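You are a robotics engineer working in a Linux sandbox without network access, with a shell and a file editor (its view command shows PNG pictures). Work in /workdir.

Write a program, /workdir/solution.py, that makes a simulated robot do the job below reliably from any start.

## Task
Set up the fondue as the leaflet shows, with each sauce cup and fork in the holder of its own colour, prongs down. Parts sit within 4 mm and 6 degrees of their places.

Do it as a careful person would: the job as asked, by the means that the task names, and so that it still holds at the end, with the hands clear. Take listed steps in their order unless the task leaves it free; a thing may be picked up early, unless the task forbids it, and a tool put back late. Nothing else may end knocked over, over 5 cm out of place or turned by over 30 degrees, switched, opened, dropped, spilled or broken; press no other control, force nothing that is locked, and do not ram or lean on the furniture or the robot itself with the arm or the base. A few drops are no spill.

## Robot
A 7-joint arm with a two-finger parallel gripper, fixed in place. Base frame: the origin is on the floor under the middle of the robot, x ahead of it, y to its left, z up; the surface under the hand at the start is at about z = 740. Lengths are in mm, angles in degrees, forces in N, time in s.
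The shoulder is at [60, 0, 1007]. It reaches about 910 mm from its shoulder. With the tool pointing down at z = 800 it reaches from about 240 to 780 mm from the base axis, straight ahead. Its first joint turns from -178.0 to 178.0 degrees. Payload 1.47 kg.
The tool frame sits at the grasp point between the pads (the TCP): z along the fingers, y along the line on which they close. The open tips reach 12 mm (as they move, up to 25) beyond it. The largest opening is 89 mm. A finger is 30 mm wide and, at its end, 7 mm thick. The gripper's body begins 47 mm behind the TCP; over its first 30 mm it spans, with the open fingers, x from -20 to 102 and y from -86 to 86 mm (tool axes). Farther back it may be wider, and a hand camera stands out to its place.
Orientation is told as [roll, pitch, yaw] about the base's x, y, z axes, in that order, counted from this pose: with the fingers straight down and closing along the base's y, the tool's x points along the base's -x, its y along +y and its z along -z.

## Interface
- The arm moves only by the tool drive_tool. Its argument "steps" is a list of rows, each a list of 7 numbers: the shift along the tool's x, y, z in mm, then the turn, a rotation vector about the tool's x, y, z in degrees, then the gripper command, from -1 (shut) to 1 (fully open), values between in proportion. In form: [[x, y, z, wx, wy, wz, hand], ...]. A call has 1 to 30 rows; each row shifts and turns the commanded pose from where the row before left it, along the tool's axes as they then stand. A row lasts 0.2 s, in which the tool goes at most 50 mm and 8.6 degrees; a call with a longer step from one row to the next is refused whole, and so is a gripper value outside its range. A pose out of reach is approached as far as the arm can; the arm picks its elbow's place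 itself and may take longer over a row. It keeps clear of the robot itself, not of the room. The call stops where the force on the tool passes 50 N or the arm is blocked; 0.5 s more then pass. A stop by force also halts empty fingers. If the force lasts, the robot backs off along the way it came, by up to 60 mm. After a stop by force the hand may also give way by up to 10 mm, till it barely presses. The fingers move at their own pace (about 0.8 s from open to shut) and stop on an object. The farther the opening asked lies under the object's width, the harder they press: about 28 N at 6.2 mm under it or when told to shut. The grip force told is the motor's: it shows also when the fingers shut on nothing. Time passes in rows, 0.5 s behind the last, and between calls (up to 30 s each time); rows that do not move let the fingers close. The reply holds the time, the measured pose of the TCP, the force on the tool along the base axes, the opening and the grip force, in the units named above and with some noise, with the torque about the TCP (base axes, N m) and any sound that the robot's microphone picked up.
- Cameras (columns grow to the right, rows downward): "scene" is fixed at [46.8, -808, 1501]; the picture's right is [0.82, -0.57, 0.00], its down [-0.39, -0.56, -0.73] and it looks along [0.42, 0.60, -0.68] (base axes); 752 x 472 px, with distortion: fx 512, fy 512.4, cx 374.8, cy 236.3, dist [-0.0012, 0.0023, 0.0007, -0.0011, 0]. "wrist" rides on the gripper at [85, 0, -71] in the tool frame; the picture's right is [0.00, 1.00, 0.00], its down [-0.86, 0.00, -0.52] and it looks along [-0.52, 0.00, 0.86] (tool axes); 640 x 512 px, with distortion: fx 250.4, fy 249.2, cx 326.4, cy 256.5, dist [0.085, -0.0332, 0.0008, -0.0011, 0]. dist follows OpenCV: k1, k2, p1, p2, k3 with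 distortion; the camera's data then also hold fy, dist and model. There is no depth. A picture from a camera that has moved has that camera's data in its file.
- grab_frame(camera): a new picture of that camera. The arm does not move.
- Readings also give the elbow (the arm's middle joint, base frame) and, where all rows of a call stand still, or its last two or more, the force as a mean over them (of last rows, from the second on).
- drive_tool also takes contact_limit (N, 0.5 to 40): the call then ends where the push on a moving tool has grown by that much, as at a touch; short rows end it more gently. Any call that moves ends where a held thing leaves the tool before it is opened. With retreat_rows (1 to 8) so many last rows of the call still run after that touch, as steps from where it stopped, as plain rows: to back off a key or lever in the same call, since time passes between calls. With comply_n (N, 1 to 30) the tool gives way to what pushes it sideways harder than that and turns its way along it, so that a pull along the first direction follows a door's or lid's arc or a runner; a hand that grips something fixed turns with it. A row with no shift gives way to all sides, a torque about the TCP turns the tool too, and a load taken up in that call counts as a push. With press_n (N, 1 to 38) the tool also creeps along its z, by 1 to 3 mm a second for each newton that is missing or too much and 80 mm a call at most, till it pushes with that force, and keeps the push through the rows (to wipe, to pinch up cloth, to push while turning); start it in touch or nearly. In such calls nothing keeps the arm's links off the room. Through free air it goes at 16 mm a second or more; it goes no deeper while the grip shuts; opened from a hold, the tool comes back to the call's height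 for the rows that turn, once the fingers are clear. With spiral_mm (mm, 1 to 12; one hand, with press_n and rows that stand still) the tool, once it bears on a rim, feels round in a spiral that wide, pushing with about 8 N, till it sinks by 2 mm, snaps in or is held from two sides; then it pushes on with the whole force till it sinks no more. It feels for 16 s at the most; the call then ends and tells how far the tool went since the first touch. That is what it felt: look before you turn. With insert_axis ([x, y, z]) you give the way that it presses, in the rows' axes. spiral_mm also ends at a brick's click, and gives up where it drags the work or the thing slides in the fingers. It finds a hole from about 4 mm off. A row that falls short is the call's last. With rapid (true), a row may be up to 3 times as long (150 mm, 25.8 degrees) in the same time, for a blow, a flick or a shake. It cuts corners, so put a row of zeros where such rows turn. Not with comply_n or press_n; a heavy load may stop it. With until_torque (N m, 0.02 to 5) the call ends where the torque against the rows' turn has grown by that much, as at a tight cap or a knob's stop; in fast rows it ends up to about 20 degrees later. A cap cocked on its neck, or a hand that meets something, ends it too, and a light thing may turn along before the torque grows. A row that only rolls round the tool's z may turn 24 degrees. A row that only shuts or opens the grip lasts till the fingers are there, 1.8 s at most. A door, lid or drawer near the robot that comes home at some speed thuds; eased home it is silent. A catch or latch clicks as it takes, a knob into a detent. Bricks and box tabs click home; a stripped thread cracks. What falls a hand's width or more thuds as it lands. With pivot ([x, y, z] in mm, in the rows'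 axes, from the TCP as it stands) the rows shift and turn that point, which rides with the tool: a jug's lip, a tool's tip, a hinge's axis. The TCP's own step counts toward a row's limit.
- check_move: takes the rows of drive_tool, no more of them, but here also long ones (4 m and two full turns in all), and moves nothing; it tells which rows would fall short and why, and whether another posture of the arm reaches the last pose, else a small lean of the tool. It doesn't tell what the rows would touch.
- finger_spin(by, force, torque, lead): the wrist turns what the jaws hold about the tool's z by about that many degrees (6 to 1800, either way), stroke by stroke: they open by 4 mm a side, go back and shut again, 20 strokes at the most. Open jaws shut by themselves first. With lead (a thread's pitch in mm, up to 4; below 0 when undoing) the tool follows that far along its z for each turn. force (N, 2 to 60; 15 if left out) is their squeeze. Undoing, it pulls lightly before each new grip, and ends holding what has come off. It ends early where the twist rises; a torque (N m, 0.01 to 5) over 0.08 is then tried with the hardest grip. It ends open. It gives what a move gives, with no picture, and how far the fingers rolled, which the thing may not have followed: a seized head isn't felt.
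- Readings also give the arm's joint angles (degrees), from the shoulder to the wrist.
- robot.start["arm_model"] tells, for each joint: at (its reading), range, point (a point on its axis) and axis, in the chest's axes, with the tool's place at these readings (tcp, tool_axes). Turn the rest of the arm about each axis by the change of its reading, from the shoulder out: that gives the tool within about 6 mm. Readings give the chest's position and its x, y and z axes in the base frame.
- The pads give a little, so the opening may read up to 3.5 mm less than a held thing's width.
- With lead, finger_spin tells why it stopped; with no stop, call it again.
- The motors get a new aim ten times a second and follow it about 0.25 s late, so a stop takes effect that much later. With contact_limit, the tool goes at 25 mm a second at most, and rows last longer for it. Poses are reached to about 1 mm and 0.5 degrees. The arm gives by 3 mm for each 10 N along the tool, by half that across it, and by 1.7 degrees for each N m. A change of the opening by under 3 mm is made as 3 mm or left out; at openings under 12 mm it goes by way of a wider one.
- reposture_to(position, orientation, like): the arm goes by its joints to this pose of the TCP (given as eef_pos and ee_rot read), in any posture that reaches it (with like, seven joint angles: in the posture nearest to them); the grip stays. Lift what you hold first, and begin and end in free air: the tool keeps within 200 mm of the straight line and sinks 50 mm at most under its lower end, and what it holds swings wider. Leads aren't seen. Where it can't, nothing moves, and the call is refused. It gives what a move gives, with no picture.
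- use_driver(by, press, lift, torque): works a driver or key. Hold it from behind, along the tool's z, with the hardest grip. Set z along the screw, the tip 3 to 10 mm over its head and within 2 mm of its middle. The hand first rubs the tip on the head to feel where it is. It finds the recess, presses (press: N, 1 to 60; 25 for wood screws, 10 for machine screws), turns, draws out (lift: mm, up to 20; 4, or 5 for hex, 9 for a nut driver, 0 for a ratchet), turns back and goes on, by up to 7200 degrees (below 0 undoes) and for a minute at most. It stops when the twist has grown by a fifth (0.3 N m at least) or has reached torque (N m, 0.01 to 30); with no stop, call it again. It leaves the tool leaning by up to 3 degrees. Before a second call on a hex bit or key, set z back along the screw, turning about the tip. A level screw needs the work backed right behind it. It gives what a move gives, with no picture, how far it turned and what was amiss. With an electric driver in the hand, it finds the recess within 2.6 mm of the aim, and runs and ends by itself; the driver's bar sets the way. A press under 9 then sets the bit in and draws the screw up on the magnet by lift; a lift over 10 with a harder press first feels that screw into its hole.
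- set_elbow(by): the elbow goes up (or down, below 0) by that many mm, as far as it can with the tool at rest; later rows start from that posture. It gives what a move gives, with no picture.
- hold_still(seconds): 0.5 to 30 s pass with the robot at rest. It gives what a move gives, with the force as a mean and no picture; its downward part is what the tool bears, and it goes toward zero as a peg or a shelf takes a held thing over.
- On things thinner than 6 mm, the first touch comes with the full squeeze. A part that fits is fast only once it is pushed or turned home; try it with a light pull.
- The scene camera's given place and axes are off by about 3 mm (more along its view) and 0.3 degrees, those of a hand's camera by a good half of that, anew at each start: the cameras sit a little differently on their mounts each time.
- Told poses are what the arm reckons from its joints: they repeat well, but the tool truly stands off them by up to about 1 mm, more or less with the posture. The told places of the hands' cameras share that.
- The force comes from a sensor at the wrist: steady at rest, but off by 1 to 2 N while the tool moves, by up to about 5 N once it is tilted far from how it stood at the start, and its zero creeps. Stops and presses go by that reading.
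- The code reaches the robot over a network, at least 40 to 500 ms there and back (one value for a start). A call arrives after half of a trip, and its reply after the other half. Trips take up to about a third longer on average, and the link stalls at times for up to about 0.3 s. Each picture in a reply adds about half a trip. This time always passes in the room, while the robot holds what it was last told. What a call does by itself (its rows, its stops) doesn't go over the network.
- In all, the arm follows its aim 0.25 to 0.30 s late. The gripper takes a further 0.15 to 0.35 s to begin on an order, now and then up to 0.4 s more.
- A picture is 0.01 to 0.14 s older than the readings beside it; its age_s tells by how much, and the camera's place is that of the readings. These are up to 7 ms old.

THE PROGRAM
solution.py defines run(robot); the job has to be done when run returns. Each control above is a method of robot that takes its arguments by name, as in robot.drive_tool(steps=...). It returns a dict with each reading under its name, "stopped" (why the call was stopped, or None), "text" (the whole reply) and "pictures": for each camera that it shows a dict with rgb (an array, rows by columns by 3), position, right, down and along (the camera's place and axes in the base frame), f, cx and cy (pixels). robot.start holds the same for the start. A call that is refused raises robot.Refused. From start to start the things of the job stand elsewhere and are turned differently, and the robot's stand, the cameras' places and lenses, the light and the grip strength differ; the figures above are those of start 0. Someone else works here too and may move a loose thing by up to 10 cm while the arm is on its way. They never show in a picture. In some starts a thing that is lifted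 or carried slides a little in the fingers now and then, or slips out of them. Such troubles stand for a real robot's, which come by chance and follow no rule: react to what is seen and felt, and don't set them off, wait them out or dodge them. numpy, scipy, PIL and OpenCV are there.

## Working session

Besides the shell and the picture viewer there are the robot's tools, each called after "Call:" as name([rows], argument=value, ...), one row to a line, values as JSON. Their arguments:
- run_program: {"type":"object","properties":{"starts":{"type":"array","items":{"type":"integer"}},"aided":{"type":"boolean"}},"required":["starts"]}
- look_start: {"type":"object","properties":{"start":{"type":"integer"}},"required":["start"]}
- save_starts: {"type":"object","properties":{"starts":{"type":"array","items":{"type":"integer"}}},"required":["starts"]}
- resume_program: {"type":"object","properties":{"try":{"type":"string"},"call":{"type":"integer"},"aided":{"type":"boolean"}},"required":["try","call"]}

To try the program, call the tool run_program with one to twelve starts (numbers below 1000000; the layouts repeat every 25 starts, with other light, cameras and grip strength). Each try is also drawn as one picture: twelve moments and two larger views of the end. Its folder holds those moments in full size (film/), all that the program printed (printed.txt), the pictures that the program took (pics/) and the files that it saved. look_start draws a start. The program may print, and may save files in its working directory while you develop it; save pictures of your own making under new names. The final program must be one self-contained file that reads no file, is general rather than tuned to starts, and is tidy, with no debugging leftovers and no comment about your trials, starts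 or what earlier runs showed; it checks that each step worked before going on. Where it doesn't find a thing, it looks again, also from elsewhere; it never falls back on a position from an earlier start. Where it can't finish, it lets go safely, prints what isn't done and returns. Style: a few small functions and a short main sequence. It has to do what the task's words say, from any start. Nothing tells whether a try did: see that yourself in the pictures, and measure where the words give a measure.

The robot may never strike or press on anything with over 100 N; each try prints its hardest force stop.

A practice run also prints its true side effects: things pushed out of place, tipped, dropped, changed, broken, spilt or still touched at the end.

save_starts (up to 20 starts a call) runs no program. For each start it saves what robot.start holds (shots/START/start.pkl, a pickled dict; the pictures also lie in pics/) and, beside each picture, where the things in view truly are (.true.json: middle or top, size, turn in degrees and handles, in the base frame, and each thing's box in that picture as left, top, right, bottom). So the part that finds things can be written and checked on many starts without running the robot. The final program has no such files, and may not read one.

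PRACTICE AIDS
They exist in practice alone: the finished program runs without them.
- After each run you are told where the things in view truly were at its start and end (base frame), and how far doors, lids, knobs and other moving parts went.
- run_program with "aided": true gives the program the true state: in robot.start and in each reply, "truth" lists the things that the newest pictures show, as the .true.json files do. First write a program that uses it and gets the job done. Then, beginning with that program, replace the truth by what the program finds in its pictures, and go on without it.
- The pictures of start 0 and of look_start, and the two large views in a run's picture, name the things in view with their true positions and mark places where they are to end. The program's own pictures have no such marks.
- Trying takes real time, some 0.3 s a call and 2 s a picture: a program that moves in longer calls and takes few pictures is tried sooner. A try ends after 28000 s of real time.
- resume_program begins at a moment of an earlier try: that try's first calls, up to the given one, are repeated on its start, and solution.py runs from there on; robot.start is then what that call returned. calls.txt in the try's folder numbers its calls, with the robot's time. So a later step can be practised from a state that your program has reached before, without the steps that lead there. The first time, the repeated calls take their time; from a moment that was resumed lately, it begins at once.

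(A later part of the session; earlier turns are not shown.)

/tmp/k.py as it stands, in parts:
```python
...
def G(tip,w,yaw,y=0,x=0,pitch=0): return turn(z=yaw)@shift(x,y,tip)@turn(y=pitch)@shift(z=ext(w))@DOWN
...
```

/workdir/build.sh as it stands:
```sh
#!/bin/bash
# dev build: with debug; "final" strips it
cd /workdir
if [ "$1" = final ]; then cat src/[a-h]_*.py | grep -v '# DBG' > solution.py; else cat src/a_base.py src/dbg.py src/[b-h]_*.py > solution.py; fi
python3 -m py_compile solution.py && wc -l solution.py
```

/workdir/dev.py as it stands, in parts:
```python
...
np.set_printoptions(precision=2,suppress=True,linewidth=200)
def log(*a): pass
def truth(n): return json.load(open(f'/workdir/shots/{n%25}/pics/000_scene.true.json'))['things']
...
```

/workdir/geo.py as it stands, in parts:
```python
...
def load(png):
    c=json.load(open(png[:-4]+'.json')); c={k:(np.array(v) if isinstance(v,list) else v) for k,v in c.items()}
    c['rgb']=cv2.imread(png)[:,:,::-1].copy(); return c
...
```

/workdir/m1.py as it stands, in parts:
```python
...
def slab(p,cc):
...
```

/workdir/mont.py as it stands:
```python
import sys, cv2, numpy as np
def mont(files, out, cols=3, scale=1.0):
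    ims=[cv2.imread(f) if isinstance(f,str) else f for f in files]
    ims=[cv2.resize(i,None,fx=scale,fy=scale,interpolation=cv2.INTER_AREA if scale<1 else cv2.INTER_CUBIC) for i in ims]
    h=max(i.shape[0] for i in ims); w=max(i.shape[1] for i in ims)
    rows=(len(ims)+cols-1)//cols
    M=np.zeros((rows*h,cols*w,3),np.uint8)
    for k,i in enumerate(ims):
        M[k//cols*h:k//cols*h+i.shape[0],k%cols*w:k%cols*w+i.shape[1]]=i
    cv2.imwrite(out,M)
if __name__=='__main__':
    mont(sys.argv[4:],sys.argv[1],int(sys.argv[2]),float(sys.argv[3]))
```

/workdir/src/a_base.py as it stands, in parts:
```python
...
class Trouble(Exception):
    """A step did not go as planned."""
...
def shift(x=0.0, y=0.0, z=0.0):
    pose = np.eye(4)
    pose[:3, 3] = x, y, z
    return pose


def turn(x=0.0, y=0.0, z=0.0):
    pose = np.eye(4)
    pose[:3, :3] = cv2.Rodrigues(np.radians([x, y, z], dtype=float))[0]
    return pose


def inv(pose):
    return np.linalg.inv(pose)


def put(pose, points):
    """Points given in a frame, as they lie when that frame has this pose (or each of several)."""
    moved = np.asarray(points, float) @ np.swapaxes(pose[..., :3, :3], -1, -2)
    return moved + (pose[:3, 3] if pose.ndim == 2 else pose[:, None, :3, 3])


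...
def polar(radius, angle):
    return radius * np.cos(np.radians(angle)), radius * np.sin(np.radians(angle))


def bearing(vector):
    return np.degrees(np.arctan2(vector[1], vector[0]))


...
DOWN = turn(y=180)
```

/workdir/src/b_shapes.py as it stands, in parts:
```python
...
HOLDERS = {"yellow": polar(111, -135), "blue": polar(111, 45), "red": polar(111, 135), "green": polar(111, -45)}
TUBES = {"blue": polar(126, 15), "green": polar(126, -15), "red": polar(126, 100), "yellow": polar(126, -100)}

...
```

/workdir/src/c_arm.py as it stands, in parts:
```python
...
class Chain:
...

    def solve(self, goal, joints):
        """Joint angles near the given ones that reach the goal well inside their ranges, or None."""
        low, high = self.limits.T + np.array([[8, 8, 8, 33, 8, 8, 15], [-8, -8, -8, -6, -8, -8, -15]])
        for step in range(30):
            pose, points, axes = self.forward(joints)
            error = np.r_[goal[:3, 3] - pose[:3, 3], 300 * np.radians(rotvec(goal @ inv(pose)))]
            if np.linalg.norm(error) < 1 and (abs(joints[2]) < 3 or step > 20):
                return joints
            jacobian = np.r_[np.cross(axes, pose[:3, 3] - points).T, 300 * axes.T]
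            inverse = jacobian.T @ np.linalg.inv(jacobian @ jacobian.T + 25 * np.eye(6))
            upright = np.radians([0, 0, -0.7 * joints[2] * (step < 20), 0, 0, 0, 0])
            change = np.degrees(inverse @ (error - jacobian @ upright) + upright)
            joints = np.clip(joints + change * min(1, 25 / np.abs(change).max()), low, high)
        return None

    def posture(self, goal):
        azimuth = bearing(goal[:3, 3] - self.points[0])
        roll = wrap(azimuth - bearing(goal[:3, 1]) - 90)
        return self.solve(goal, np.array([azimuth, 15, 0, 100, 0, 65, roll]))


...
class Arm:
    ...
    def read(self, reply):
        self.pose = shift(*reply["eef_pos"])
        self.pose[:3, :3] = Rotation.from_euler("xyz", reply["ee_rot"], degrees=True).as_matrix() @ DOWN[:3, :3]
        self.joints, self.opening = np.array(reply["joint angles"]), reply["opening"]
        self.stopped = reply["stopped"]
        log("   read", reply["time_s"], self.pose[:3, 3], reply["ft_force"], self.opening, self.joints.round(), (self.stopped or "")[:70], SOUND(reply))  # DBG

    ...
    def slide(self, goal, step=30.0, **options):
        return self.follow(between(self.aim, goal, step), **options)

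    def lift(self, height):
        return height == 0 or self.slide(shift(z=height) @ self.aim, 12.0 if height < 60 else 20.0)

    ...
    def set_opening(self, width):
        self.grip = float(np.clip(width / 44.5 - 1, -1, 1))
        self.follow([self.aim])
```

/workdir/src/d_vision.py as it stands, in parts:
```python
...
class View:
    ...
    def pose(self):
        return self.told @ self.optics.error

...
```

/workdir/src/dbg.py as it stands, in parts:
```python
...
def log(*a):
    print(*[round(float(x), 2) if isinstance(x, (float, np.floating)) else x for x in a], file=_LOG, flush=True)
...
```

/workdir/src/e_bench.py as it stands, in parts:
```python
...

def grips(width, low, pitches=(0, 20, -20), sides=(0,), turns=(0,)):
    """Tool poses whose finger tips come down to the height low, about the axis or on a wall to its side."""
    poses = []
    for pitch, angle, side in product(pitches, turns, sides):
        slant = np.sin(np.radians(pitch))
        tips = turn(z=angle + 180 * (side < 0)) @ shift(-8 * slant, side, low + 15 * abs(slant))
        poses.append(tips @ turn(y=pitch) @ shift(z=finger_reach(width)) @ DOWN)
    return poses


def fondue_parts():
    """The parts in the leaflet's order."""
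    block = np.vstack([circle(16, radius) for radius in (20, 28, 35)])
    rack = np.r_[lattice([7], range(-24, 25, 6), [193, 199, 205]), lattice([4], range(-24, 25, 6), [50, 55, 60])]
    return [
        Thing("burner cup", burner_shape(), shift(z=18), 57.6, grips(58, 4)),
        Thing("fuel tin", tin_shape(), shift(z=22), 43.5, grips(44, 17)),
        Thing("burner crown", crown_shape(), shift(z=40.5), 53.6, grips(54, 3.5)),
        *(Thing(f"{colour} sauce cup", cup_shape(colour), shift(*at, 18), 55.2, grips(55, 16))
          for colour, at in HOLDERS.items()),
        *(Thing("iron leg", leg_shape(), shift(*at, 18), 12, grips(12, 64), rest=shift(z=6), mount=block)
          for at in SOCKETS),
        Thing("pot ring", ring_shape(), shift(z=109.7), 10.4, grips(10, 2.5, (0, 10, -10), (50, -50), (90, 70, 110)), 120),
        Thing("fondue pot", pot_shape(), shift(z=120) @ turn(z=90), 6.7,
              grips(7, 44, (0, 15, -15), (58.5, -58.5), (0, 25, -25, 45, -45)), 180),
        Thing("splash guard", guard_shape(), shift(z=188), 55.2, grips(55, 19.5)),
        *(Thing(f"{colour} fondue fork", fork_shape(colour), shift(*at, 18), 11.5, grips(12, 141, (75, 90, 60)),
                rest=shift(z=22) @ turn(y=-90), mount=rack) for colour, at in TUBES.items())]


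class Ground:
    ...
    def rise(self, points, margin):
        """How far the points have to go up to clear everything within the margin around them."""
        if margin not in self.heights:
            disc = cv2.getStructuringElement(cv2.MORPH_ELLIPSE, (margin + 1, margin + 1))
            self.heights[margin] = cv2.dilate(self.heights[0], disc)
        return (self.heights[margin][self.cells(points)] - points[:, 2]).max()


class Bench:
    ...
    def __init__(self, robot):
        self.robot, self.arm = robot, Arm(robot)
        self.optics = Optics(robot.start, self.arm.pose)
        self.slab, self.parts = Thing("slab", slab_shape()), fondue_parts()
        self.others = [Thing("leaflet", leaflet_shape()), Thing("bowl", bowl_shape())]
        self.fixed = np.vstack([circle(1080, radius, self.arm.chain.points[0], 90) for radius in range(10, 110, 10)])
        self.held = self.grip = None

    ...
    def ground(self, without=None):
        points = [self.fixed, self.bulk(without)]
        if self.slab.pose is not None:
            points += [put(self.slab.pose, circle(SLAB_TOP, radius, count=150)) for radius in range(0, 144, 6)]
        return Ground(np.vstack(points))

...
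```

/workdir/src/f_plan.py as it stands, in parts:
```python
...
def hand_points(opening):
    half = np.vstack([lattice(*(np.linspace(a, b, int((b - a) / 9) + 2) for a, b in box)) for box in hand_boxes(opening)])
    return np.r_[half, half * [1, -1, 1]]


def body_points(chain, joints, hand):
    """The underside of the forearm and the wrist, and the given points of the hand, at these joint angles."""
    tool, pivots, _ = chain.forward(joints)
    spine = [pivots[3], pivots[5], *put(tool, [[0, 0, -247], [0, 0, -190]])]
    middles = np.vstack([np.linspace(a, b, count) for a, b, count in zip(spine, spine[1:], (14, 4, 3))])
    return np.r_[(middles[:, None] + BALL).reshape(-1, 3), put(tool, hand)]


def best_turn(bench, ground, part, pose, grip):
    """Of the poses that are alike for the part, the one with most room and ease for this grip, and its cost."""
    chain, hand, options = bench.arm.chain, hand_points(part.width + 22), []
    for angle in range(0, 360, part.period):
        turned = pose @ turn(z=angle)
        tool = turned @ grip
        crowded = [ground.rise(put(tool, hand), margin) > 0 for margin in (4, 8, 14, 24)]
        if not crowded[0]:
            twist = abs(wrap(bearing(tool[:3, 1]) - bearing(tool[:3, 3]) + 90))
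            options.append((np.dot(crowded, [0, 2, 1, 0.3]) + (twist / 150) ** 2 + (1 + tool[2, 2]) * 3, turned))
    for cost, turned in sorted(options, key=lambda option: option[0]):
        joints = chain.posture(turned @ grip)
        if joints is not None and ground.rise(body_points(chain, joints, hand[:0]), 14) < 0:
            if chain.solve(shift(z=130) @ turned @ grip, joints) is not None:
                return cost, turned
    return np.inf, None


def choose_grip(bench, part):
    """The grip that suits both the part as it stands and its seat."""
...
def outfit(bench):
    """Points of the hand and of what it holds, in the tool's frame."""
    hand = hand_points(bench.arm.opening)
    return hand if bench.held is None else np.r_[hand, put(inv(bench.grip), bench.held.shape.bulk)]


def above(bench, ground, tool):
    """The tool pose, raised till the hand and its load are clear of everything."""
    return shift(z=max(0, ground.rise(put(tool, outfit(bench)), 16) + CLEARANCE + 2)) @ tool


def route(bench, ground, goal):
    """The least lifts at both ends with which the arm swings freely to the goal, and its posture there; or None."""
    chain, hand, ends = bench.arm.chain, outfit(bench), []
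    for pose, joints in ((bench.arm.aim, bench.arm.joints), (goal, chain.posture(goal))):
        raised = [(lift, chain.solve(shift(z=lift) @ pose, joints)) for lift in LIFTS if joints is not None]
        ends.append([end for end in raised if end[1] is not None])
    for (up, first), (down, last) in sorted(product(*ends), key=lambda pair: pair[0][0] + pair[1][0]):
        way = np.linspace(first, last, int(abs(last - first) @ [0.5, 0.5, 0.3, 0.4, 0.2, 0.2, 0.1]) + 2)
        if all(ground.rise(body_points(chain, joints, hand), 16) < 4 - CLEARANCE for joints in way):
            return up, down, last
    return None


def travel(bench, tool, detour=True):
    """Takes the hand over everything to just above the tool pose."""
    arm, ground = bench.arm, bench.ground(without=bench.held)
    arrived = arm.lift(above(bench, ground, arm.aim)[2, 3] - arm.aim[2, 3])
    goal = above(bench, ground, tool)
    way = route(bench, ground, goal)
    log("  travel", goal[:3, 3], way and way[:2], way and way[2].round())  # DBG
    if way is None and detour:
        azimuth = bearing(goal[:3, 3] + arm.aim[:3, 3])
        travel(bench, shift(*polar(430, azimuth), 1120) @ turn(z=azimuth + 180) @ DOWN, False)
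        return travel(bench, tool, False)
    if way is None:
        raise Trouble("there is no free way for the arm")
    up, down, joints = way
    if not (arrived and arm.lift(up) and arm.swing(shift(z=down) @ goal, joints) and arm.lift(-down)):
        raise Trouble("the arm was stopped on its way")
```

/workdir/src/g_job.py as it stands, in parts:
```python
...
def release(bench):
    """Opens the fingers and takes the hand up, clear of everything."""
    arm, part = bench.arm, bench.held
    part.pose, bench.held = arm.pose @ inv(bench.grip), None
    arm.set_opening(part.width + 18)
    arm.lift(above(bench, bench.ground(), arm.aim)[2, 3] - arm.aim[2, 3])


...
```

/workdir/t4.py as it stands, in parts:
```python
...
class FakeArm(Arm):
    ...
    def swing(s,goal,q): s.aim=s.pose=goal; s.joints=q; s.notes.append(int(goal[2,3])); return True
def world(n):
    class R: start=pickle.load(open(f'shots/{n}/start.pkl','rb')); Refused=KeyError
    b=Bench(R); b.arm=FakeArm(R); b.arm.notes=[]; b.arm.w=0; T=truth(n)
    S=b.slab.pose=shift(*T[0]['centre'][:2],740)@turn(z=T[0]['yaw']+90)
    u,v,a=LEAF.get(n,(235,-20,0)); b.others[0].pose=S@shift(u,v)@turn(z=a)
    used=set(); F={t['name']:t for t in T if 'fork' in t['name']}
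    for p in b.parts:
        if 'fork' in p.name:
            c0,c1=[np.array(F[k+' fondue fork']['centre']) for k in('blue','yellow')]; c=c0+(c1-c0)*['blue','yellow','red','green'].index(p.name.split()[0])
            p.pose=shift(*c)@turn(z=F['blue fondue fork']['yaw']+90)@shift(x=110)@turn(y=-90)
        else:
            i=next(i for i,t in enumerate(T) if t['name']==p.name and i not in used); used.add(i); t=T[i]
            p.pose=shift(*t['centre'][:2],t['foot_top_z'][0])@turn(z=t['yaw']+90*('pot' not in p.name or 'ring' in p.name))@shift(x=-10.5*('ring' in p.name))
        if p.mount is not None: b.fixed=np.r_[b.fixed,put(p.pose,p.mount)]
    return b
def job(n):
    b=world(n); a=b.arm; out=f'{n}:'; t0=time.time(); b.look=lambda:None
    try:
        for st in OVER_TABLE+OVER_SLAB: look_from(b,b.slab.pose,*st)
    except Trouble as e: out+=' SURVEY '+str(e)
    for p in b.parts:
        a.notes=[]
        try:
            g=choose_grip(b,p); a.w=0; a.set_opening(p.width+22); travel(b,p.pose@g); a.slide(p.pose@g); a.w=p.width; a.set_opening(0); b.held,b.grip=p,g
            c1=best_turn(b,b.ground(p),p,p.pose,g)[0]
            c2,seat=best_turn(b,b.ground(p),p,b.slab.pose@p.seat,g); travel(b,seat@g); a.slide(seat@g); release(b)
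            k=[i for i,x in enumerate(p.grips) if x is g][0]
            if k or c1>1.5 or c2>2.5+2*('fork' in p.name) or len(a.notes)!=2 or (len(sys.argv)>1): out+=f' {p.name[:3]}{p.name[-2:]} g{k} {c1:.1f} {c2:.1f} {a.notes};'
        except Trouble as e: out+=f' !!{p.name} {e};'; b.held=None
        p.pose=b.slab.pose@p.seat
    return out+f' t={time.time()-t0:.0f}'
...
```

```bash
cd /workdir && sed -i 's/^def log(\*a): pass/def log(*a): pass\nSOUND=TRUTH=ERR=DRAW=SEATERR=log/' dev.py && export OMP_NUM_THREADS=1; time python3 t4.py 0; time python3 t4.py
```

```text
0: SURVEY there is no free way for the arm !!burner cup there is no free way for the arm; !!fuel tin there is no free way for the arm; !!burner crown there is no free way for the arm; !!yellow sauce cup there is no free way for the arm; !!blue sauce cup there is no free way for the arm; !!red sauce cup there is no free way for the arm; !!green sauce cup there is no free way for the arm; !!iron leg there is no free way for the arm; !!iron leg there is no free way for the arm; !!iron leg there is no free way for the arm; !!pot ring there is no free way for the arm; !!fondue pot there is no free way for the arm; !!splash guard there is no free way for the arm; !!blue fondue fork there is no free way for the arm; !!green fondue fork there is no free way for the arm; !!red fondue fork there is no free way for the arm; !!yellow fondue fork there is no free way for the arm; t=5
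0: SURVEY there is no free way for the arm !!burner cup there is no free way for the arm; !!fuel tin there is no free way for the arm; !!burner crown there is no free way for the arm; !!yellow sauce cup there is no free way for the arm; !!blue sauce cup there is no free way for the arm; !!red sauce cup there is no free way for the arm; !!green sauce cup there is no free way for the arm; !!iron leg there is no free way for the arm; !!iron leg there is no free way for the arm; !!iron leg there is no free way for the arm; !!pot ring there is no free way for the arm; !!fondue pot there is no free way for the arm; !!splash guard there is no free way for the arm; !!blue fondue fork there is no free way for the arm; !!green fondue fork there is no free way for the arm; !!red fondue fork there is no free way for the arm; !!yellow fondue fork there is no free way for the arm; t=5
1: redup g1 0.2 0.2 [914, 896]; fonot g2 0.1 0.2 [901, 1022]; splrd g1 0.2 0.2 [815, 1002]; blurk g0 1.5 2.6 [817, 1292]; grerk g0 1.5 2.6 [817, 1052]; redrk g0 1.5 2.5 [817, 1232]; t=8
2: fuein g1 0.2 0.2 [838, 882]; fonot g2 0.0 0.2 [901, 1022]; splrd g1 0.2 0.2 [815, 1002]; blurk g0 1.5 2.6 [837, 1292]; grerk g0 1.6 2.6 [817, 1052]; redrk g0 1.6 2.5 [817, 1232]; t=8
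3: SURVEY there is no free way for the arm !!burner cup there is no free way for the arm; !!fuel tin there is no free way for the arm; !!burner crown there is no free way for the arm; !!yellow sauce cup there is no free way for the arm; !!blue sauce cup there is no free way for the arm; !!red sauce cup there is no free way for the arm; !!green sauce cup there is no free way for the arm; !!iron leg there is no free way for the arm; !!iron leg there is no free way for the arm; !!iron leg there is no free way for the arm; !!pot ring there is no free way for the arm; !!fondue pot there is no free way for the arm; !!splash guard there is no free way for the arm; !!blue fondue fork there is no free way for the arm; !!green fondue fork there is no free way for the arm; !!red fondue fork there is no free way for the arm; !!yellow fondue fork there is no free way for the arm; t=4
4: !!burner crown there is no room to grip the burner crown; iroeg g1 0.4 0.2 [901, 960]; iroeg g1 0.3 0.2 [901, 990]; iroeg g1 0.2 0.2 [898, 895]; potng g1 0.0 0.1 [803, 931]; fonot g2 0.0 0.2 [861, 1022]; splrd g1 0.2 0.2 [835, 1042]; blurk g0 1.6 2.6 [817, 1052]; grerk g0 1.6 2.6 [949, 1052]; redrk g0 1.6 2.5 [817, 1292]; t=8
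5: SURVEY there is no free way for the arm !!burner cup there is no free way for the arm; !!fuel tin there is no free way for the arm; !!burner crown there is no free way for the arm; !!yellow sauce cup there is no free way for the arm; !!blue sauce cup there is no free way for the arm; !!red sauce cup there is no free way for the arm; !!green sauce cup there is no free way for the arm; !!iron leg there is no free way for the arm; !!iron leg there is no free way for the arm; !!iron leg there is no free way for the arm; !!pot ring there is no free way for the arm; !!fondue pot there is no free way for the arm; !!splash guard there is no free way for the arm; !!blue fondue fork there is no free way for the arm; !!green fondue fork there is no free way for the arm; !!red fondue fork there is no free way for the arm; !!yellow fondue fork there is no free way for the arm; t=5
6: yelup g1 0.2 0.2 [819, 901]; bluup g1 0.2 0.2 [819, 996]; iroeg g1 0.2 0.2 [898, 895]; fonot g2 0.0 0.1 [901, 1022]; splrd g1 0.2 0.2 [835, 1022]; grerk g1 1.4 3.5 [816, 1177]; redrk g1 1.4 3.2 [816, 1177]; t=9
7: yelup g1 0.2 0.2 [819, 901]; iroeg g1 0.3 0.2 [921, 935]; iroeg g1 0.3 0.2 [898, 960]; iroeg g1 0.2 0.2 [898, 895]; potng g1 0.0 0.0 [803, 931]; fonot g2 0.0 0.1 [861, 1022]; splrd g1 0.2 0.2 [835, 1022]; !!green fondue fork there is no room to grip the green fondue fork; redrk g1 1.4 3.2 [836, 1287]; t=8
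8: SURVEY there is no free way for the arm !!burner cup there is no free way for the arm; !!fuel tin there is no free way for the arm; !!burner crown there is no room to grip the burner crown; !!yellow sauce cup there is no free way for the arm; !!blue sauce cup there is no free way for the arm; !!red sauce cup there is no free way for the arm; !!green sauce cup there is no free way for the arm; !!iron leg there is no free way for the arm; !!iron leg there is no free way for the arm; !!iron leg there is no free way for the arm; !!pot ring there is no free way for the arm; !!fondue pot there is no free way for the arm; !!splash guard there is no free way for the arm; !!blue fondue fork there is no free way for the arm; !!green fondue fork there is no free way for the arm; !!red fondue fork there is no free way for the arm; !!yellow fondue fork there is no free way for the arm; t=5
9: SURVEY there is no free way for the arm !!burner cup there is no free way for the arm; !!fuel tin there is no free way for the arm; !!burner crown there is no free way for the arm; !!yellow sauce cup there is no free way for the arm; !!blue sauce cup there is no free way for the arm; !!red sauce cup there is no free way for the arm; !!green sauce cup there is no free way for the arm; !!iron leg there is no free way for the arm; !!iron leg there is no free way for the arm; !!iron leg there is no free way for the arm; !!pot ring there is no free way for the arm; !!fondue pot there is no free way for the arm; !!splash guard there is no free way for the arm; !!blue fondue fork there is no free way for the arm; !!green fondue fork there is no free way for the arm; !!red fondue fork there is no free way for the arm; !!yellow fondue fork there is no free way for the arm; t=5
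10: yelup g1 0.2 0.2 [819, 901]; greup g1 0.2 0.2 [859, 921]; iroeg g1 0.2 0.2 [901, 960]; iroeg g1 0.2 0.2 [898, 895]; potng g1 0.0 0.0 [803, 951]; fonot g2 0.0 0.1 [861, 997]; splrd g1 0.2 0.2 [815, 1022]; grerk g1 1.4 3.5 [836, 1027]; redrk g1 1.4 3.2 [816, 1227]; t=9
11: SURVEY there is no free way for the arm !!burner cup there is no free way for the arm; !!fuel tin there is no free way for the arm; !!burner crown there is no free way for the arm; !!yellow sauce cup there is no free way for the arm; !!blue sauce cup there is no free way for the arm; !!red sauce cup there is no free way for the arm; !!green sauce cup there is no free way for the arm; !!iron leg there is no free way for the arm; !!iron leg there is no free way for the arm; !!iron leg there is no free way for the arm; !!pot ring there is no free way for the arm; !!fondue pot there is no free way for the arm; !!splash guard there is no free way for the arm; !!blue fondue fork there is no free way for the arm; !!green fondue fork there is no room to grip the green fondue fork; !!red fondue fork there is no free way for the arm; !!yellow fondue fork there is no free way for the arm; t=5
12: fuein g1 0.2 0.2 [818, 882]; iroeg g1 0.3 0.2 [901, 960]; iroeg g1 0.2 0.2 [898, 895]; fonot g2 0.0 0.2 [901, 1022]; splrd g1 0.2 0.2 [815, 1022]; t=8
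13: burup g1 0.5 1.5 [840, 879]; iroeg g1 0.4 0.2 [901, 960]; iroeg g1 0.2 0.2 [901, 895]; fonot g2 0.0 0.1 [901, 1052]; blurk g0 1.5 2.6 [819, 1292]; grerk g1 1.5 3.4 [816, 1027]; redrk g0 1.6 2.4 [819, 1292]; t=8
14: SURVEY there is no free way for the arm !!burner cup there is no free way for the arm; !!fuel tin there is no free way for the arm; !!burner crown there is no free way for the arm; !!yellow sauce cup there is no free way for the arm; !!blue sauce cup there is no free way for the arm; !!red sauce cup there is no free way for the arm; !!green sauce cup there is no free way for the arm; !!iron leg there is no free way for the arm; !!iron leg there is no free way for the arm; !!iron leg there is no free way for the arm; !!pot ring there is no free way for the arm; !!fondue pot there is no free way for the arm; !!splash guard there is no free way for the arm; !!blue fondue fork there is no free way for the arm; !!green fondue fork there is no free way for the arm; !!red fondue fork there is no free way for the arm; !!yellow fondue fork there is no free way for the arm; t=5
15: bluup g1 0.2 0.2 [819, 891]; iroeg g1 0.3 0.2 [898, 935]; iroeg g1 0.2 0.2 [901, 895]; potng g1 0.0 0.0 [823, 931]; fonot g2 0.0 0.1 [901, 977]; !!green fondue fork there is no room to grip the green fondue fork; redrk g0 1.5 2.4 [817, 1120, 1012]; t=8
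16: bluup g1 0.2 0.2 [839, 921]; iroeg g1 0.2 0.2 [901, 895]; potng g1 0.0 0.0 [803, 931]; fonot g2 0.0 0.1 [861, 1022]; blurk g0 1.5 2.6 [817, 1292]; grerk g0 1.5 2.7 [817, 1012]; redrk g0 1.5 2.4 [817, 1182]; t=8
17: fuein g1 0.2 0.2 [838, 907]; !!burner crown there is no room to grip the burner crown; iroeg g1 0.2 0.2 [901, 990]; iroeg g1 0.2 0.2 [898, 895]; potng g1 0.1 0.0 [843, 931]; fonot g2 0.0 0.2 [861, 997]; splrd g1 0.2 0.2 [815, 1022]; blurk g0 1.5 2.6 [819, 1182]; grerk g0 1.5 2.6 [817, 1052]; redrk g0 1.5 2.4 [819, 1232]; t=9
18: iroeg g1 0.3 0.2 [898, 960]; iroeg g1 0.2 0.2 [898, 895]; fonot g2 0.0 0.1 [901, 1022]; grerk g1 1.4 3.5 [816, 1027]; redrk g1 1.4 3.2 [816, 1227]; t=8
19: fuein g1 0.2 0.2 [858, 907]; !!yellow sauce cup there is no room to grip the yellow sauce cup; iroeg g1 0.2 0.2 [898, 960]; iroeg g1 0.2 0.2 [901, 895]; fonot g2 0.0 0.1 [901, 1022]; blurk g0 1.5 2.6 [819, 1292]; grerk g1 1.4 3.5 [816, 1027]; redrk g0 1.5 2.4 [819, 1120, 1012]; t=9
20: SURVEY there is no free way for the arm !!burner cup there is no free way for the arm; !!fuel tin there is no free way for the arm; !!burner crown there is no free way for the arm; !!yellow sauce cup there is no free way for the arm; !!blue sauce cup there is no free way for the arm; !!red sauce cup there is no free way for the arm; !!green sauce cup there is no free way for the arm; !!iron leg there is no free way for the arm; !!iron leg there is no free way for the arm; !!iron leg there is no free way for the arm; !!pot ring there is no free way for the arm; !!fondue pot there is no free way for the arm; !!splash guard there is no room to grip the splash guard; !!blue fondue fork there is no free way for the arm; !!green fondue fork there is no free way for the arm; !!red fondue fork there is no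 free way for the arm; !!yellow fondue fork there is no free way for the arm; t=5
21: yelup g1 0.2 0.2 [839, 896]; iroeg g1 0.2 0.2 [898, 974]; iroeg g1 0.2 0.2 [901, 895]; fonot g2 0.0 0.1 [901, 1022]; splrd g1 0.2 0.2 [815, 1022]; !!green fondue fork there is no room to grip the green fondue fork; redrk g1 1.4 3.2 [816, 1287]; t=8
22: SURVEY there is no free way for the arm !!burner cup there is no free way for the arm; !!fuel tin there is no free way for the arm; !!burner crown there is no free way for the arm; !!yellow sauce cup there is no free way for the arm; !!blue sauce cup there is no free way for the arm; !!red sauce cup there is no free way for the arm; !!green sauce cup there is no free way for the arm; !!iron leg there is no free way for the arm; !!iron leg there is no free way for the arm; !!iron leg there is no free way for the arm; !!pot ring there is no free way for the arm; !!fondue pot there is no free way for the arm; !!splash guard there is no free way for the arm; !!blue fondue fork there is no free way for the arm; !!green fondue fork there is no free way for the arm; !!red fondue fork there is no free way for the arm; !!yellow fondue fork there is no free way for the arm; t=5
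23: yelup g1 0.2 0.3 [859, 876]; iroeg g1 0.2 0.2 [901, 895]; splrd g1 0.2 0.2 [815, 1002]; grerk g1 1.4 3.5 [816, 1177]; redrk g0 1.5 2.4 [817, 1232]; t=9
24: SURVEY there is no free way for the arm !!burner cup there is no free way for the arm; !!fuel tin there is no free way for the arm; !!burner crown there is no free way for the arm; !!yellow sauce cup there is no free way for the arm; !!blue sauce cup there is no free way for the arm; !!red sauce cup there is no free way for the arm; !!green sauce cup there is no free way for the arm; !!iron leg there is no free way for the arm; !!iron leg there is no free way for the arm; !!iron leg there is no free way for the arm; !!pot ring there is no free way for the arm; !!fondue pot there is no free way for the arm; !!splash guard there is no free way for the arm; !!blue fondue fork there is no free way for the arm; !!green fondue fork there is no free way for the arm; !!red fondue fork there is no free way for the arm; !!yellow fondue fork there is no free way for the arm; t=5
real	0m5.846s
user	0m5.545s
sys	0m0.182s

real	1m29.194s
user	2m49.152s
sys	0m4.703s
```

```bash
cd /workdir && python3 - <<'E'
s=open('src/c_arm.py').read()
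s=s.replace('''    def solve(self, goal, joints):
        """Joint angles near the given ones that reach the goal well inside their ranges, or None."""''','''    def solve(self, goal, joints, upright=0.0):
        """Joint angles near the given ones that reach the goal well inside their ranges, or None."""''')
s=s.replace("if np.linalg.norm(error) < 1 and (abs(joints[2]) < 3 or step > 20):","if np.linalg.norm(error) < 1 and (abs(upright * joints[2]) < 2 or step > 20):")
s=s.replace('''            upright = np.radians([0, 0, -0.7 * joints[2] * (step < 20), 0, 0, 0, 0])
            change = np.degrees(inverse @ (error - jacobian @ upright) + upright)
            joints = np.clip(joints + change * min(1, 25 / np.abs(change).max()), low, high)''','''            pull = np.radians([0, 0, -upright * joints[2] * (step < 20), 0, 0, 0, 0])
            change = np.degrees(inverse @ (error - jacobian @ pull) + pull)
            joints = np.clip(joints + change * 25 / max(25, abs(change).max()), low, high)''')
s=s.replace("np.array([azimuth, 15, 0, 100, 0, 65, roll]))","np.array([azimuth, 15, 0, 100, 0, 65, roll]), 0.7)")
open('src/c_arm.py','w').write(s)
E
sed -i 's/circle(1080, radius/circle(1050, radius/' src/e_bench.py
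cat > t5.py <<'E'
from t4 import *
for n,name in [(4,'burner crown'),(8,'burner crown'),(17,'burner crown'),(19,'yellow sauce cup'),(20,'splash guard'),(7,'green fondue fork'),(11,'green fondue fork'),(21,'green fondue fork')]:
    b=world(n); p=[p for p in b.parts if p.name==name][0]; G=b.ground(p); ch=b.arm.chain
    print(n,name,'r',np.hypot(*p.pose[:2,3]).round(),(inv(b.slab.pose)@p.pose)[:2,3])
    for g in p.grips:
        s=''
        for a in range(0,360,15):
            T=p.pose@turn(z=a)@g
            if G.rise(put(T,hand_points(p.width+22)),4)>0: s+='x'; continue
            q=ch.posture(T)
            if q is None: s+='-'; continue
            if G.rise(body_points(ch,q,np.zeros((0,3))),14)>0: s+='b'; continue
            s+=str(sum(ch.solve(shift(z=h)@T,q) is not None for h in range(20,181,20)))
        print('  ',s)
E
export OMP_NUM_THREADS=1; python3 t5.py
```

```text
4 burner crown r 835.0 [271.98 219.74]
   xxxxxxxxxxxxxxxxxxxxxxxx
   xxxxxxxxxxxxxxxxx-xxxxxx
   xxxxx--xxxxxxxxxxxxxxxxx
8 burner crown r 835.0 [357.68 226.6 ]
   xxxxxxxxxxxxxxxxxxxxxxxx
   xxxxxxxxxxxxxxxxxxxxxxxx
   ---xxxxxxxxxxxxxxxxxxxxx
17 burner crown r 835.0 [278.89 308.98]
   ------------------------
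   ------------------------
   ------------------------
19 yellow sauce cup r 840.0 [  52.59 -560.51]
   ------------------------
   --------------------442-
   ----------2-------------
20 splash guard r 879.0 [220.3  442.91]
   ------------------------
   ------------------------
   ------------------------
7 green fondue fork r 664.0 [  95.71 -210.46]
   -xxxxxxxxxxxxxxxxxxxxxx-
   4xxxxxxxxxxxxxxxxxxxxx--
   -xxxxxxxxxxxxxxxxxxxxxx-
11 green fondue fork r 690.0 [  70.98 -225.02]
   -xxxxxxxxxxxxxxxxxxxxxx-
   5xxxxxxxxxxxxxxxxxxxxx--
   -xxxxxxxxxxxxxxxxxxxxxx-
21 green fondue fork r 663.0 [  69.   -225.26]
   -xxxxxxxxxxxxxxxxxxxxxx-
   4xxxxxxxxxxxxxxxxxxxxx--
   -xxxxxxxxxxxxxxxxxxxxxx-
```

```bash
cd /workdir && python3 - <<'E'
s=open('src/f_plan.py').read()
s=s.replace('''            if chain.solve(shift(z=130) @ turned @ grip, joints) is not None:
                return cost, turned
''','''            for lift, penalty in ((130, 0), (70, 1)):
                if chain.solve(shift(z=lift) @ turned @ grip, joints) is not None:
                    return cost + penalty, turned
''')
a=s.index("def travel(")
s=s[:a]+'''def swing(bench, ground, goal):
    """Takes the hand over everything to the goal; tells whether there was a free way."""
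    arm, way = bench.arm, route(bench, ground, goal)
    log("  swing", goal[:3, 3], way and way[:2], way and way[2].round())  # DBG
    if way is None:
        return False
    up, down, joints = way
    if not (arm.lift(up) and arm.swing(shift(z=down) @ goal, joints) and arm.lift(-down)):
        raise Trouble("the arm was stopped on its way")
    return True


def rise_clear(bench, ground):
    if not bench.arm.lift(above(bench, ground, bench.arm.aim)[2, 3] - bench.arm.aim[2, 3]):
        raise Trouble("the arm was stopped as it rose")


def travel(bench, tool):
    """Takes the hand to just above the tool pose, if need be by way of high points near the robot."""
    ground = bench.ground(without=bench.held)
    rise_clear(bench, ground)
    goal = above(bench, ground, tool)
    for azimuth in (bearing(bench.arm.aim[:3, 3]), bearing(goal[:3, 3])):
        if swing(bench, ground, goal):
            return
        swing(bench, ground, shift(*polar(430, azimuth), 1100) @ turn(z=azimuth + 180) @ DOWN)
    if not swing(bench, ground, goal):
        raise Trouble("there is no free way for the arm")
'''
open('src/f_plan.py','w').write(s)
s=open('src/e_bench.py').read()
s=s.replace("pitches=(0, 20, -20), sides","pitches=(0, 20, 35, -20, 45, -35), sides")
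s=s.replace('''        slant = np.sin(np.radians(pitch))
        tips = turn(z=angle + 180 * (side < 0)) @ shift(-8 * slant, side, low + 15 * abs(slant))
''','''        slant = np.sin(np.radians(pitch))
        tips = turn(z=angle + 180 * (side < 0)) @ shift(-9 * (slant if side else np.sign(slant)), side, low + 15 * abs(slant))
''')
s=s.replace("grips(55, 19.5)","grips(55, 20.5)").replace("(0, 15, -15), (58.5","(0, 15, -15, 30), (58.5")
open('src/e_bench.py','w').write(s)
s=open('src/g_job.py').read()
s=s.replace("    arm.lift(above(bench, bench.ground(), arm.aim)[2, 3] - arm.aim[2, 3])\n","    rise_clear(bench, bench.ground())\n")
open('src/g_job.py','w').write(s)
s=open('src/b_shapes.py').read()
s=s.replace('''TUBES = {"blue": polar(126, 15), "green": polar(126, -15), "red": polar(126, 100), "yellow": polar(126, -100)}''','''TUBES = {"blue": polar(126, 15), "yellow": polar(126, -100), "red": polar(126, 100), "green": polar(126, -15)}''')
open('src/b_shapes.py','w').write(s)
s=open('t4.py').read()
s=s.replace("if k or c1>1.5 or c2>2.5+2*('fork' in p.name) or len(a.notes)!=2 or","if k>1 or c1>1.5+('fork' in p.name) or c2>1.5+2*('fork' in p.name) or len(a.notes)!=2 or a.notes[-1]>1200 or").replace("out+=f' !!{p.name} {e};'","out+=f' !!{p.name[:9]} {str(e)[9:20]};'").replace("(235,-20,0)","(235,-20,0) if n not in (4,8) else (250,-90,0)")
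open('t4.py','w').write(s)
E
export OMP_NUM_THREADS=1; time python3 t4.py | cut -c1-420
```

```text
0: fonot g2 0.0 0.1 [901, 1022]; blurk g0 1.5 2.6 [817, 1232]; redrk g0 1.5 2.5 [817, 1292]; t=9
1: fonot g2 0.1 0.2 [901, 1022]; blurk g0 1.5 2.6 [817, 1292]; redrk g0 1.5 2.5 [817, 1232]; grerk g0 0.5 2.6 [882, 1232]; t=9
2: fonot g2 0.0 0.2 [901, 1022]; blurk g0 1.5 2.6 [837, 1292]; redrk g0 1.6 2.5 [837, 1232]; grerk g0 0.6 2.6 [857, 1232]; t=8
3: SURVEY there is no free way for the arm !!burner cu no free way; !!fuel tin no free way; !!burner cr no free way; !!yellow sa no free way; !!blue sauc no free way; !!red sauce no free way; !!green sau no free way; !!iron leg no free way; !!iron leg no free way; !!iron leg no free way; !!pot ring no free way; !!fondue po no free way; !!splash gu no free way; !!blue fond no free way; !!yellow fo no free way; !!red f
4: burwn g2 0.5 0.8 [839, 868]; fonot g2 0.0 0.2 [861, 1022]; redrk g0 1.6 2.5 [817, 1292]; t=10
5: fonot g2 0.0 0.1 [901, 1052]; blurk g0 1.5 2.6 [817, 1232]; redrk g0 1.5 2.4 [817, 1100, 1077]; t=9
6: fonot g2 0.0 0.1 [901, 1022]; blurk g0 1.4 2.6 [819, 1292]; redrk g1 0.8 3.2 [824, 1227]; t=9
7: iroeg g2 0.8 0.5 [901, 936]; fonot g2 0.0 0.1 [861, 1022]; blurk g0 1.5 2.5 [817, 1292]; redrk g0 1.6 2.4 [822, 1100, 1032]; t=10
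8: fonot g2 0.0 0.1 [861, 997]; blurk g0 1.5 2.5 [819, 1232]; grerk g0 0.6 2.7 [949, 1100, 1107]; t=11
9: fonot g2 0.0 0.2 [861, 1022]; blurk g0 1.5 2.6 [817, 1292]; redrk g0 1.6 2.5 [817, 1232]; grerk g0 0.6 2.6 [859, 1232]; t=9
10: fonot g2 0.0 0.1 [861, 997]; blurk g0 1.5 2.5 [817, 1292]; redrk g0 1.6 2.4 [822, 1232]; t=10
11: fonot g2 0.0 0.1 [861, 1022]; blurk g0 1.5 2.5 [817, 1232]; redrk g0 1.6 2.4 [822, 1100, 1052]; !!green fon no free way; t=10
12: fonot g2 0.0 0.2 [901, 1022]; blurk g0 1.5 2.6 [819, 1232]; redrk g0 1.5 2.5 [819, 1292]; t=9
13: fonot g2 0.0 0.1 [901, 1052]; blurk g0 1.5 2.6 [819, 1292]; redrk g0 1.6 2.4 [819, 1292]; t=9
14: fuein g2 0.6 0.5 [886, 907]; fonot g2 0.0 0.2 [901, 977]; blurk g0 1.5 2.6 [817, 1292]; redrk g0 1.5 2.5 [837, 1292]; t=10
15: fonot g2 0.0 0.1 [901, 977]; blurk g0 1.5 2.6 [817, 1292]; redrk g0 1.5 2.4 [817, 1100, 1052]; t=10
16: fonot g2 0.0 0.1 [861, 1022]; blurk g0 1.5 2.6 [817, 1292]; t=9
17: burwn g2 0.5 0.8 [803, 888]; fonot g2 0.0 0.2 [861, 997]; redrk g0 1.5 2.5 [819, 1292]; grerk g0 0.5 2.6 [837, 1232]; t=10
18: fonot g2 0.0 0.1 [901, 1022]; blurk g0 1.5 2.6 [817, 1292]; redrk g1 0.8 3.2 [824, 1227]; t=9
19: yelup g2 0.5 0.6 [861, 902]; fonot g2 0.0 0.1 [901, 1022]; blurk g0 1.5 2.6 [819, 1292]; redrk g0 1.5 2.4 [819, 1100, 1052]; t=10
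20: fonot g2 0.0 0.2 [861, 1022]; splrd g2 0.5 0.5 [817, 1003]; redrk g0 1.6 2.5 [837, 1292]; grerk g0 0.6 2.6 [859, 1232]; t=9
21: fonot g2 0.0 0.1 [901, 1022]; blurk g0 1.5 2.5 [817, 1292]; redrk g0 1.6 2.4 [822, 1232]; grerk g1 1.4 3.7 [816, 1287]; t=9
22: burwn g2 0.5 0.8 [803, 888]; fonot g2 0.0 0.1 [901, 1022]; redrk g0 1.5 2.4 [817, 1100, 1077]; !!green fon no free way; t=11
23: yelup g2 0.5 0.6 [861, 902]; fonot g6 0.2 0.0 [901, 1022]; blurk g0 1.5 2.5 [817, 1232]; redrk g0 1.5 2.4 [817, 1232]; t=10
24: burup g2 0.6 1.0 [822, 881]; fonot g2 0.0 0.1 [861, 1022]; blurk g0 1.5 2.6 [817, 1232]; redrk g0 1.5 2.4 [817, 1232]; t=9
real	2m1.658s
user	3m44.532s
sys	0m6.855s
```

```bash
cd /workdir && sed -i 's/polar(430, azimuth), 1100)/polar(430, azimuth), 1200)/; s/raised = \[(lift, chain.solve(shift(z=lift) @ pose, joints)) for lift in LIFTS if joints is not None\]/raised = [(lift, chain.solve(shift(z=lift) @ pose, joints) if lift else joints) for lift in LIFTS if joints is not None]/' src/f_plan.py && export OMP_NUM_THREADS=1; python3 t4.py 3 11 22 8 | cut -c1-700; python3 - <<'E'
import pickle,numpy as np
for n in range(25):
    s=pickle.load(open(f'/workdir/shots/{n}/start.pkl','rb')); print(n,np.round(s['eef_pos']),np.round(s['joint angles']),end='\n' if n%2 else ' | ')
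E
```

```text
3: burup g1 0.2 0.5 [800, 905]; fuein g0 0.0 0.0 [816, 878]; burwn g0 0.0 0.3 [797, 863]; yelup g0 0.0 0.0 [815, 897]; bluup g0 0.0 0.0 [815, 917]; redup g0 0.1 0.0 [835, 927]; greup g0 0.0 0.0 [835, 887]; iroeg g0 0.2 0.0 [917, 956]; iroeg g0 0.2 0.0 [897, 986]; iroeg g0 0.0 0.0 [897, 891]; potng g0 0.0 0.1 [843, 931]; fonot g2 0.0 0.2 [901, 1022]; splrd g0 0.0 0.0 [831, 1064]; blurk g0 1.5 2.6 [817, 1292]; yelrk g0 1.6 2.5 [819, 1032]; redrk g0 1.6 2.5 [817, 1182]; grerk g0 0.6 2.6 [819, 1232]; t=8
11: burup g1 0.2 1.5 [800, 875]; fuein g0 0.0 0.0 [816, 903]; burwn g0 0.0 0.3 [797, 863]; yelup g0 0.0 0.0 [835, 889]; bluup g0 0.0 0.0 [835, 917]; redup g0 0.0 0.0 [855, 872]; greup g0 0.0 0.0 [835, 917]; iroeg g1 0.3 0.2 [921, 960]; iroeg g1 0.3 0.2 [901, 960]; iroeg g1 0.2 0.2 [901, 895]; potng g1 0.0 0.0 [803, 931]; fonot g2 0.0 0.1 [861, 1022]; splrd g1 0.2 0.2 [815, 1043]; blurk g0 1.5 2.5 [817, 1232]; yelrk g0 1.5 2.6 [819, 1032]; redrk g0 1.6 2.4 [822, 1200, 1052]; !!green fon no free way; t=10
22: burup g0 0.0 1.4 [796, 824]; fuein g0 0.0 0.0 [814, 838]; burwn g2 0.5 0.8 [803, 888]; yelup g0 0.1 0.0 [815, 897]; bluup g0 0.0 0.0 [835, 992]; redup g0 0.0 0.0 [815, 962]; greup g0 0.0 0.0 [835, 887]; iroeg g0 0.0 0.0 [917, 911]; iroeg g1 0.3 0.2 [901, 960]; iroeg g1 0.2 0.2 [901, 895]; potng g0 0.0 0.1 [803, 931]; fonot g2 0.0 0.1 [901, 1022]; splrd g1 0.2 0.2 [835, 1023]; blurk g0 1.5 2.6 [817, 1107]; yelrk g0 1.5 2.5 [837, 1032]; redrk g0 1.5 2.4 [817, 1200, 1077]; !!green fon no free way; t=10
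8: burup g0 0.0 1.3 [796, 901]; fuein g0 0.0 0.0 [816, 838]; burwn g1 0.2 0.5 [971, 912]; yelup g0 0.0 0.0 [815, 897]; bluup g1 0.2 0.2 [839, 956]; redup g0 0.0 0.0 [815, 897]; greup g0 0.0 0.1 [835, 917]; iroeg g0 0.1 0.0 [917, 956]; iroeg g0 0.1 0.0 [897, 956]; iroeg g1 0.2 0.2 [901, 895]; potng g1 0.1 0.0 [843, 931]; fonot g2 0.0 0.1 [861, 997]; splrd g0 0.0 0.0 [811, 1039]; blurk g0 1.5 2.5 [819, 1232]; yelrk g0 1.5 2.6 [819, 1032]; redrk g0 1.6 2.4 [819, 1182]; grerk g0 0.6 2.7 [949, 1200, 1107]; t=10
0 [ 391.   20. 1066.] [  74.  -50.  -45.  125.  -33.   94. -142.] | 1 [ 302. -416. 1099.] [-60.   1.  -0.  94.   0.  85. 120.]
2 [ 414. -207. 1100.] [-44. -13.  12. 109.   3.  84. 147.] | 3 [ 480.  -87. 1070.] [-55. -13.  38. 110.   8.  80. 161.]
4 [ 465.  207. 1014.] [  29.   -4.   -2.  114.   -0.   70. -153.] | 5 [ 390.   42. 1111.] [  78.  -46.  -43.  117.  -30.   99. -140.]
6 [ 417. -333. 1059.] [-57.   2.  14. 100.  -0.  78. 137.] | 7 [ 209. -489. 1041.] [-72.   6.  -1.  97.   0.  76. 107.]
8 [ 379.   97. 1108.] [  68.  -36.  -34.  119.  -19.   92. -142.] | 9 [ 448.  -15. 1038.] [  79.  -46.  -58.  120.  -38.   89. -148.]
10 [ 178. -413. 1113.] [-74.  -9.   0. 103.   0.  86. 106.] | 11 [ 432.   28. 1048.] [  80.  -45.  -54.  122.  -35.   89. -143.]
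12 [ 432. -178. 1017.] [-42. -13.  15. 122.   3.  71. 151.] | 13 [ 432. -221. 1024.] [-43.  -9.  11. 117.   2.  72. 148.]
14 [ 381.   92. 1086.] [  68.  -38.  -36.  123.  -21.   89. -142.] | 15 [ 398. -123. 1035.] [-96. -49.  53. 125.  37.  90. 124.]
16 [ 331. -403. 1020.] [-55.   1.  -1. 106.   0.  72. 124.] | 17 [3.920e+02 1.000e+00 1.056e+03] [  82.  -60.  -48.  125.  -41.  100. -136.]
18 [ 369. -278. 1105.] [-35. -12.  -6. 107.  -1.  85. 139.] | 19 [ 315. -406. 1084.] [-58.   0.  -0.  98.   0.  82. 122.]
20 [ 466. -126. 1013.] [-52. -12.  32. 120.   7.  70. 157.] | 21 [ 391.   12. 1112.] [  84.  -55.  -45.  116.  -37.  106. -137.]
22 [ 452.   75. 1040.] [  88.  -38.  -58.  119.  -32.   85. -141.] | 23 [ 307. -295. 1111.] [-49. -18.  -1. 111.  -0.  86. 130.]
24 [ 448. -117. 1022.] [-43. -16.  24. 122.   6.  72. 158.] | 
```

```bash
cd /workdir && cat > t5.py <<'E'
import t4,dev
from t4 import *
for n in (11,22):
    b=world(n); a=b.arm
    for p in b.parts[:-1]: p.pose=b.slab.pose@p.seat
    p=b.parts[-1]; dev.log=lambda *x:print(*x); a.aim=a.pose=shift(500,0,1200)@turn(z=180)@DOWN; a.joints=a.chain.posture(a.aim)
    try:
        g=choose_grip(b,p); a.w=0; a.set_opening(p.width+22); travel(b,p.pose@g); a.slide(p.pose@g); a.w=p.width; a.set_opening(0); b.held,b.grip=p,g
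        c2,seat=best_turn(b,b.ground(p),p,b.slab.pose@p.seat,g); print((seat@g)[:3,3],(seat@g)[:3,2],a.chain.posture(seat@g)); travel(b,seat@g)
    except Trouble as e: print(e)
E
export OMP_NUM_THREADS=1; python3 t5.py
```

```text
  plan green fondue fork 4.330229579217008 [4.3, 5.6]
  swing [764.57  91.35 822.6 ] (0, 0) [ 0. 60.  2. 51. 21. 69. 39.]
[561.87 370.49 919.94] [-0.71  0.66 -0.26] [  14.06   72.19    2.56   35.34   61.67  113.71 -117.25]
  swing [ 561.87  370.49 1012.94] None None
  swing [ 426.96   51.02 1200.  ] (0, 0) [  8. -15.  -0.  94.  -0. 101.   1.]
  swing [ 561.87  370.49 1012.94] None None
  swing [ 358.98  236.71 1200.  ] (0, 0) [ 38. -13.  -0.  92.  -0. 101.   5.]
  swing [ 561.87  370.49 1012.94] None None
there is no free way for the arm
   read 0.0 [ 452.2   74.9 1040.1] [0.0, 0.0, 0.0] 88.8 [  88.  -38.  -58.  119.  -32.   85. -141.]  None
   read 0.0 [ 452.2   74.9 1040.1] [0.0, 0.0, 0.0] 88.8 [  88.  -38.  -58.  119.  -32.   85. -141.]  None
  plan green fondue fork 4.185124714677809 [4.2, 4.4, 4.8]
  swing [716.73 121.27 817.18] (0, 0) [ 6. 61.  1. 47. 11. 81. 49.]
[536.84 419.43 919.94] [-0.69  0.67 -0.26] [  18.74   64.7     2.4    48.55   63.    106.1  -120.14]
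  swing [ 536.84  419.43 1012.94] None None
  swing [ 423.97   71.74 1200.  ] (0, 0) [ 11. -15.   0.  94.   0. 101.   2.]
  swing [ 536.84  419.43 1012.94] None None
  swing [ 338.84  264.73 1200.  ] (0, 0) [ 44. -13.   0.  92.   0. 101.   6.]
  swing [ 536.84  419.43 1012.94] None None
there is no free way for the arm
```

```bash
cd /workdir && python3 - <<'E'
s=open('src/f_plan.py').read()
a=s.index("def travel(")
s=s[:a]+'''def travel(bench, tool):
    """Takes the hand to just above the tool pose, if need be by way of drawn-back poses or high ones near the robot."""
    ground = bench.ground(without=bench.held)
    rise_clear(bench, ground)
    ends = [bench.arm.aim, above(bench, ground, tool)]
    drawn = [above(bench, ground, end @ shift(z=-130)) for end in ends]
    high = [turn(z=bearing(end[:3, 3])) @ shift(430, 0, 1200) @ turn(z=180) @ DOWN for end in ends]
    stops = [ends[1], drawn[1], high[1], high[0], drawn[0]]
    while stops:
        reached = next((index for index, stop in enumerate(stops) if swing(bench, ground, stop)), None)
        if reached is None:
            raise Trouble("there is no free way for the arm")
        stops = stops[:reached]
'''
open('src/f_plan.py','w').write(s)
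E
export OMP_NUM_THREADS=1; python3 t4.py 11 22 7 21 | sed 's/^.*splrd//' ; ./build.sh
```

```text
 g1 0.2 0.2 [815, 1043]; blurk g0 1.5 2.5 [817, 1232]; yelrk g0 1.5 2.6 [819, 1032]; redrk g0 1.6 2.4 [822, 1200, 1012]; !!green fon no free way; t=10
 g1 0.2 0.2 [835, 1023]; blurk g0 1.5 2.6 [817, 1107]; yelrk g0 1.5 2.5 [837, 1032]; redrk g0 1.5 2.4 [817, 1199, 1012]; !!green fon no free way; t=11
 g1 0.2 0.2 [815, 1023]; blurk g0 1.5 2.5 [817, 1292]; yelrk g1 0.8 3.3 [824, 1027]; redrk g0 1.6 2.4 [822, 1200, 1012]; grerk g1 1.4 3.5 [816, 1177]; t=10
 g1 0.2 0.2 [815, 1003]; blurk g0 1.5 2.5 [817, 1292]; yelrk g1 0.8 3.4 [864, 1027]; redrk g0 1.6 2.4 [822, 1232]; grerk g1 1.4 3.7 [816, 1287]; t=9
1048 solution.py
```

```bash
cd /workdir && cat >> t5.py <<'E'
    G=b.ground(p); T=above(b,G,seat@g); q=a.chain.posture(T); print('hover q',q, q is not None and (G.rise(body_points(a.chain,q,outfit(b)),16)))
    s=''
    for ang in range(0,360,15):
        T=b.slab.pose@p.seat@turn(z=ang)@g
        if G.rise(put(T,hand_points(p.width+22)),4)>0: s+=' x'; continue
        q=a.chain.posture(T)
        if q is None: s+=' -'; continue
        s+=f" {ang}:{G.rise(body_points(a.chain,q,np.zeros((0,3))),16):.0f}/{sum(a.chain.solve(shift(z=h)@T,q) is not None for h in range(20,281,20))}"
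    print(s)
E
export OMP_NUM_THREADS=1; python3 t5.py | grep -v "swing\|read"
```

```text
  plan green fondue fork 4.330229579217008 [4.3, 5.6]
[561.87 370.49 919.94] [-0.71  0.66 -0.26] [  14.06   72.19    2.56   35.34   61.67  113.71 -117.25]
there is no free way for the arm
hover q None False
 - - x x x x x x x x x x x x x x x 255:-160/14 270:-157/4 - - - - -
  plan green fondue fork 4.185124714677809 [4.2, 4.4, 4.8]
[536.84 419.43 919.94] [-0.69  0.67 -0.26] [  18.74   64.7     2.4    48.55   63.    106.1  -120.14]
there is no free way for the arm
hover q [  18.53   59.06    2.02   45.08   66.02  110.32 -111.64] -24.04239282011747
 - - x x x x x x x x x x x x x x x 255:-157/14 270:-157/8 - - - - -
```

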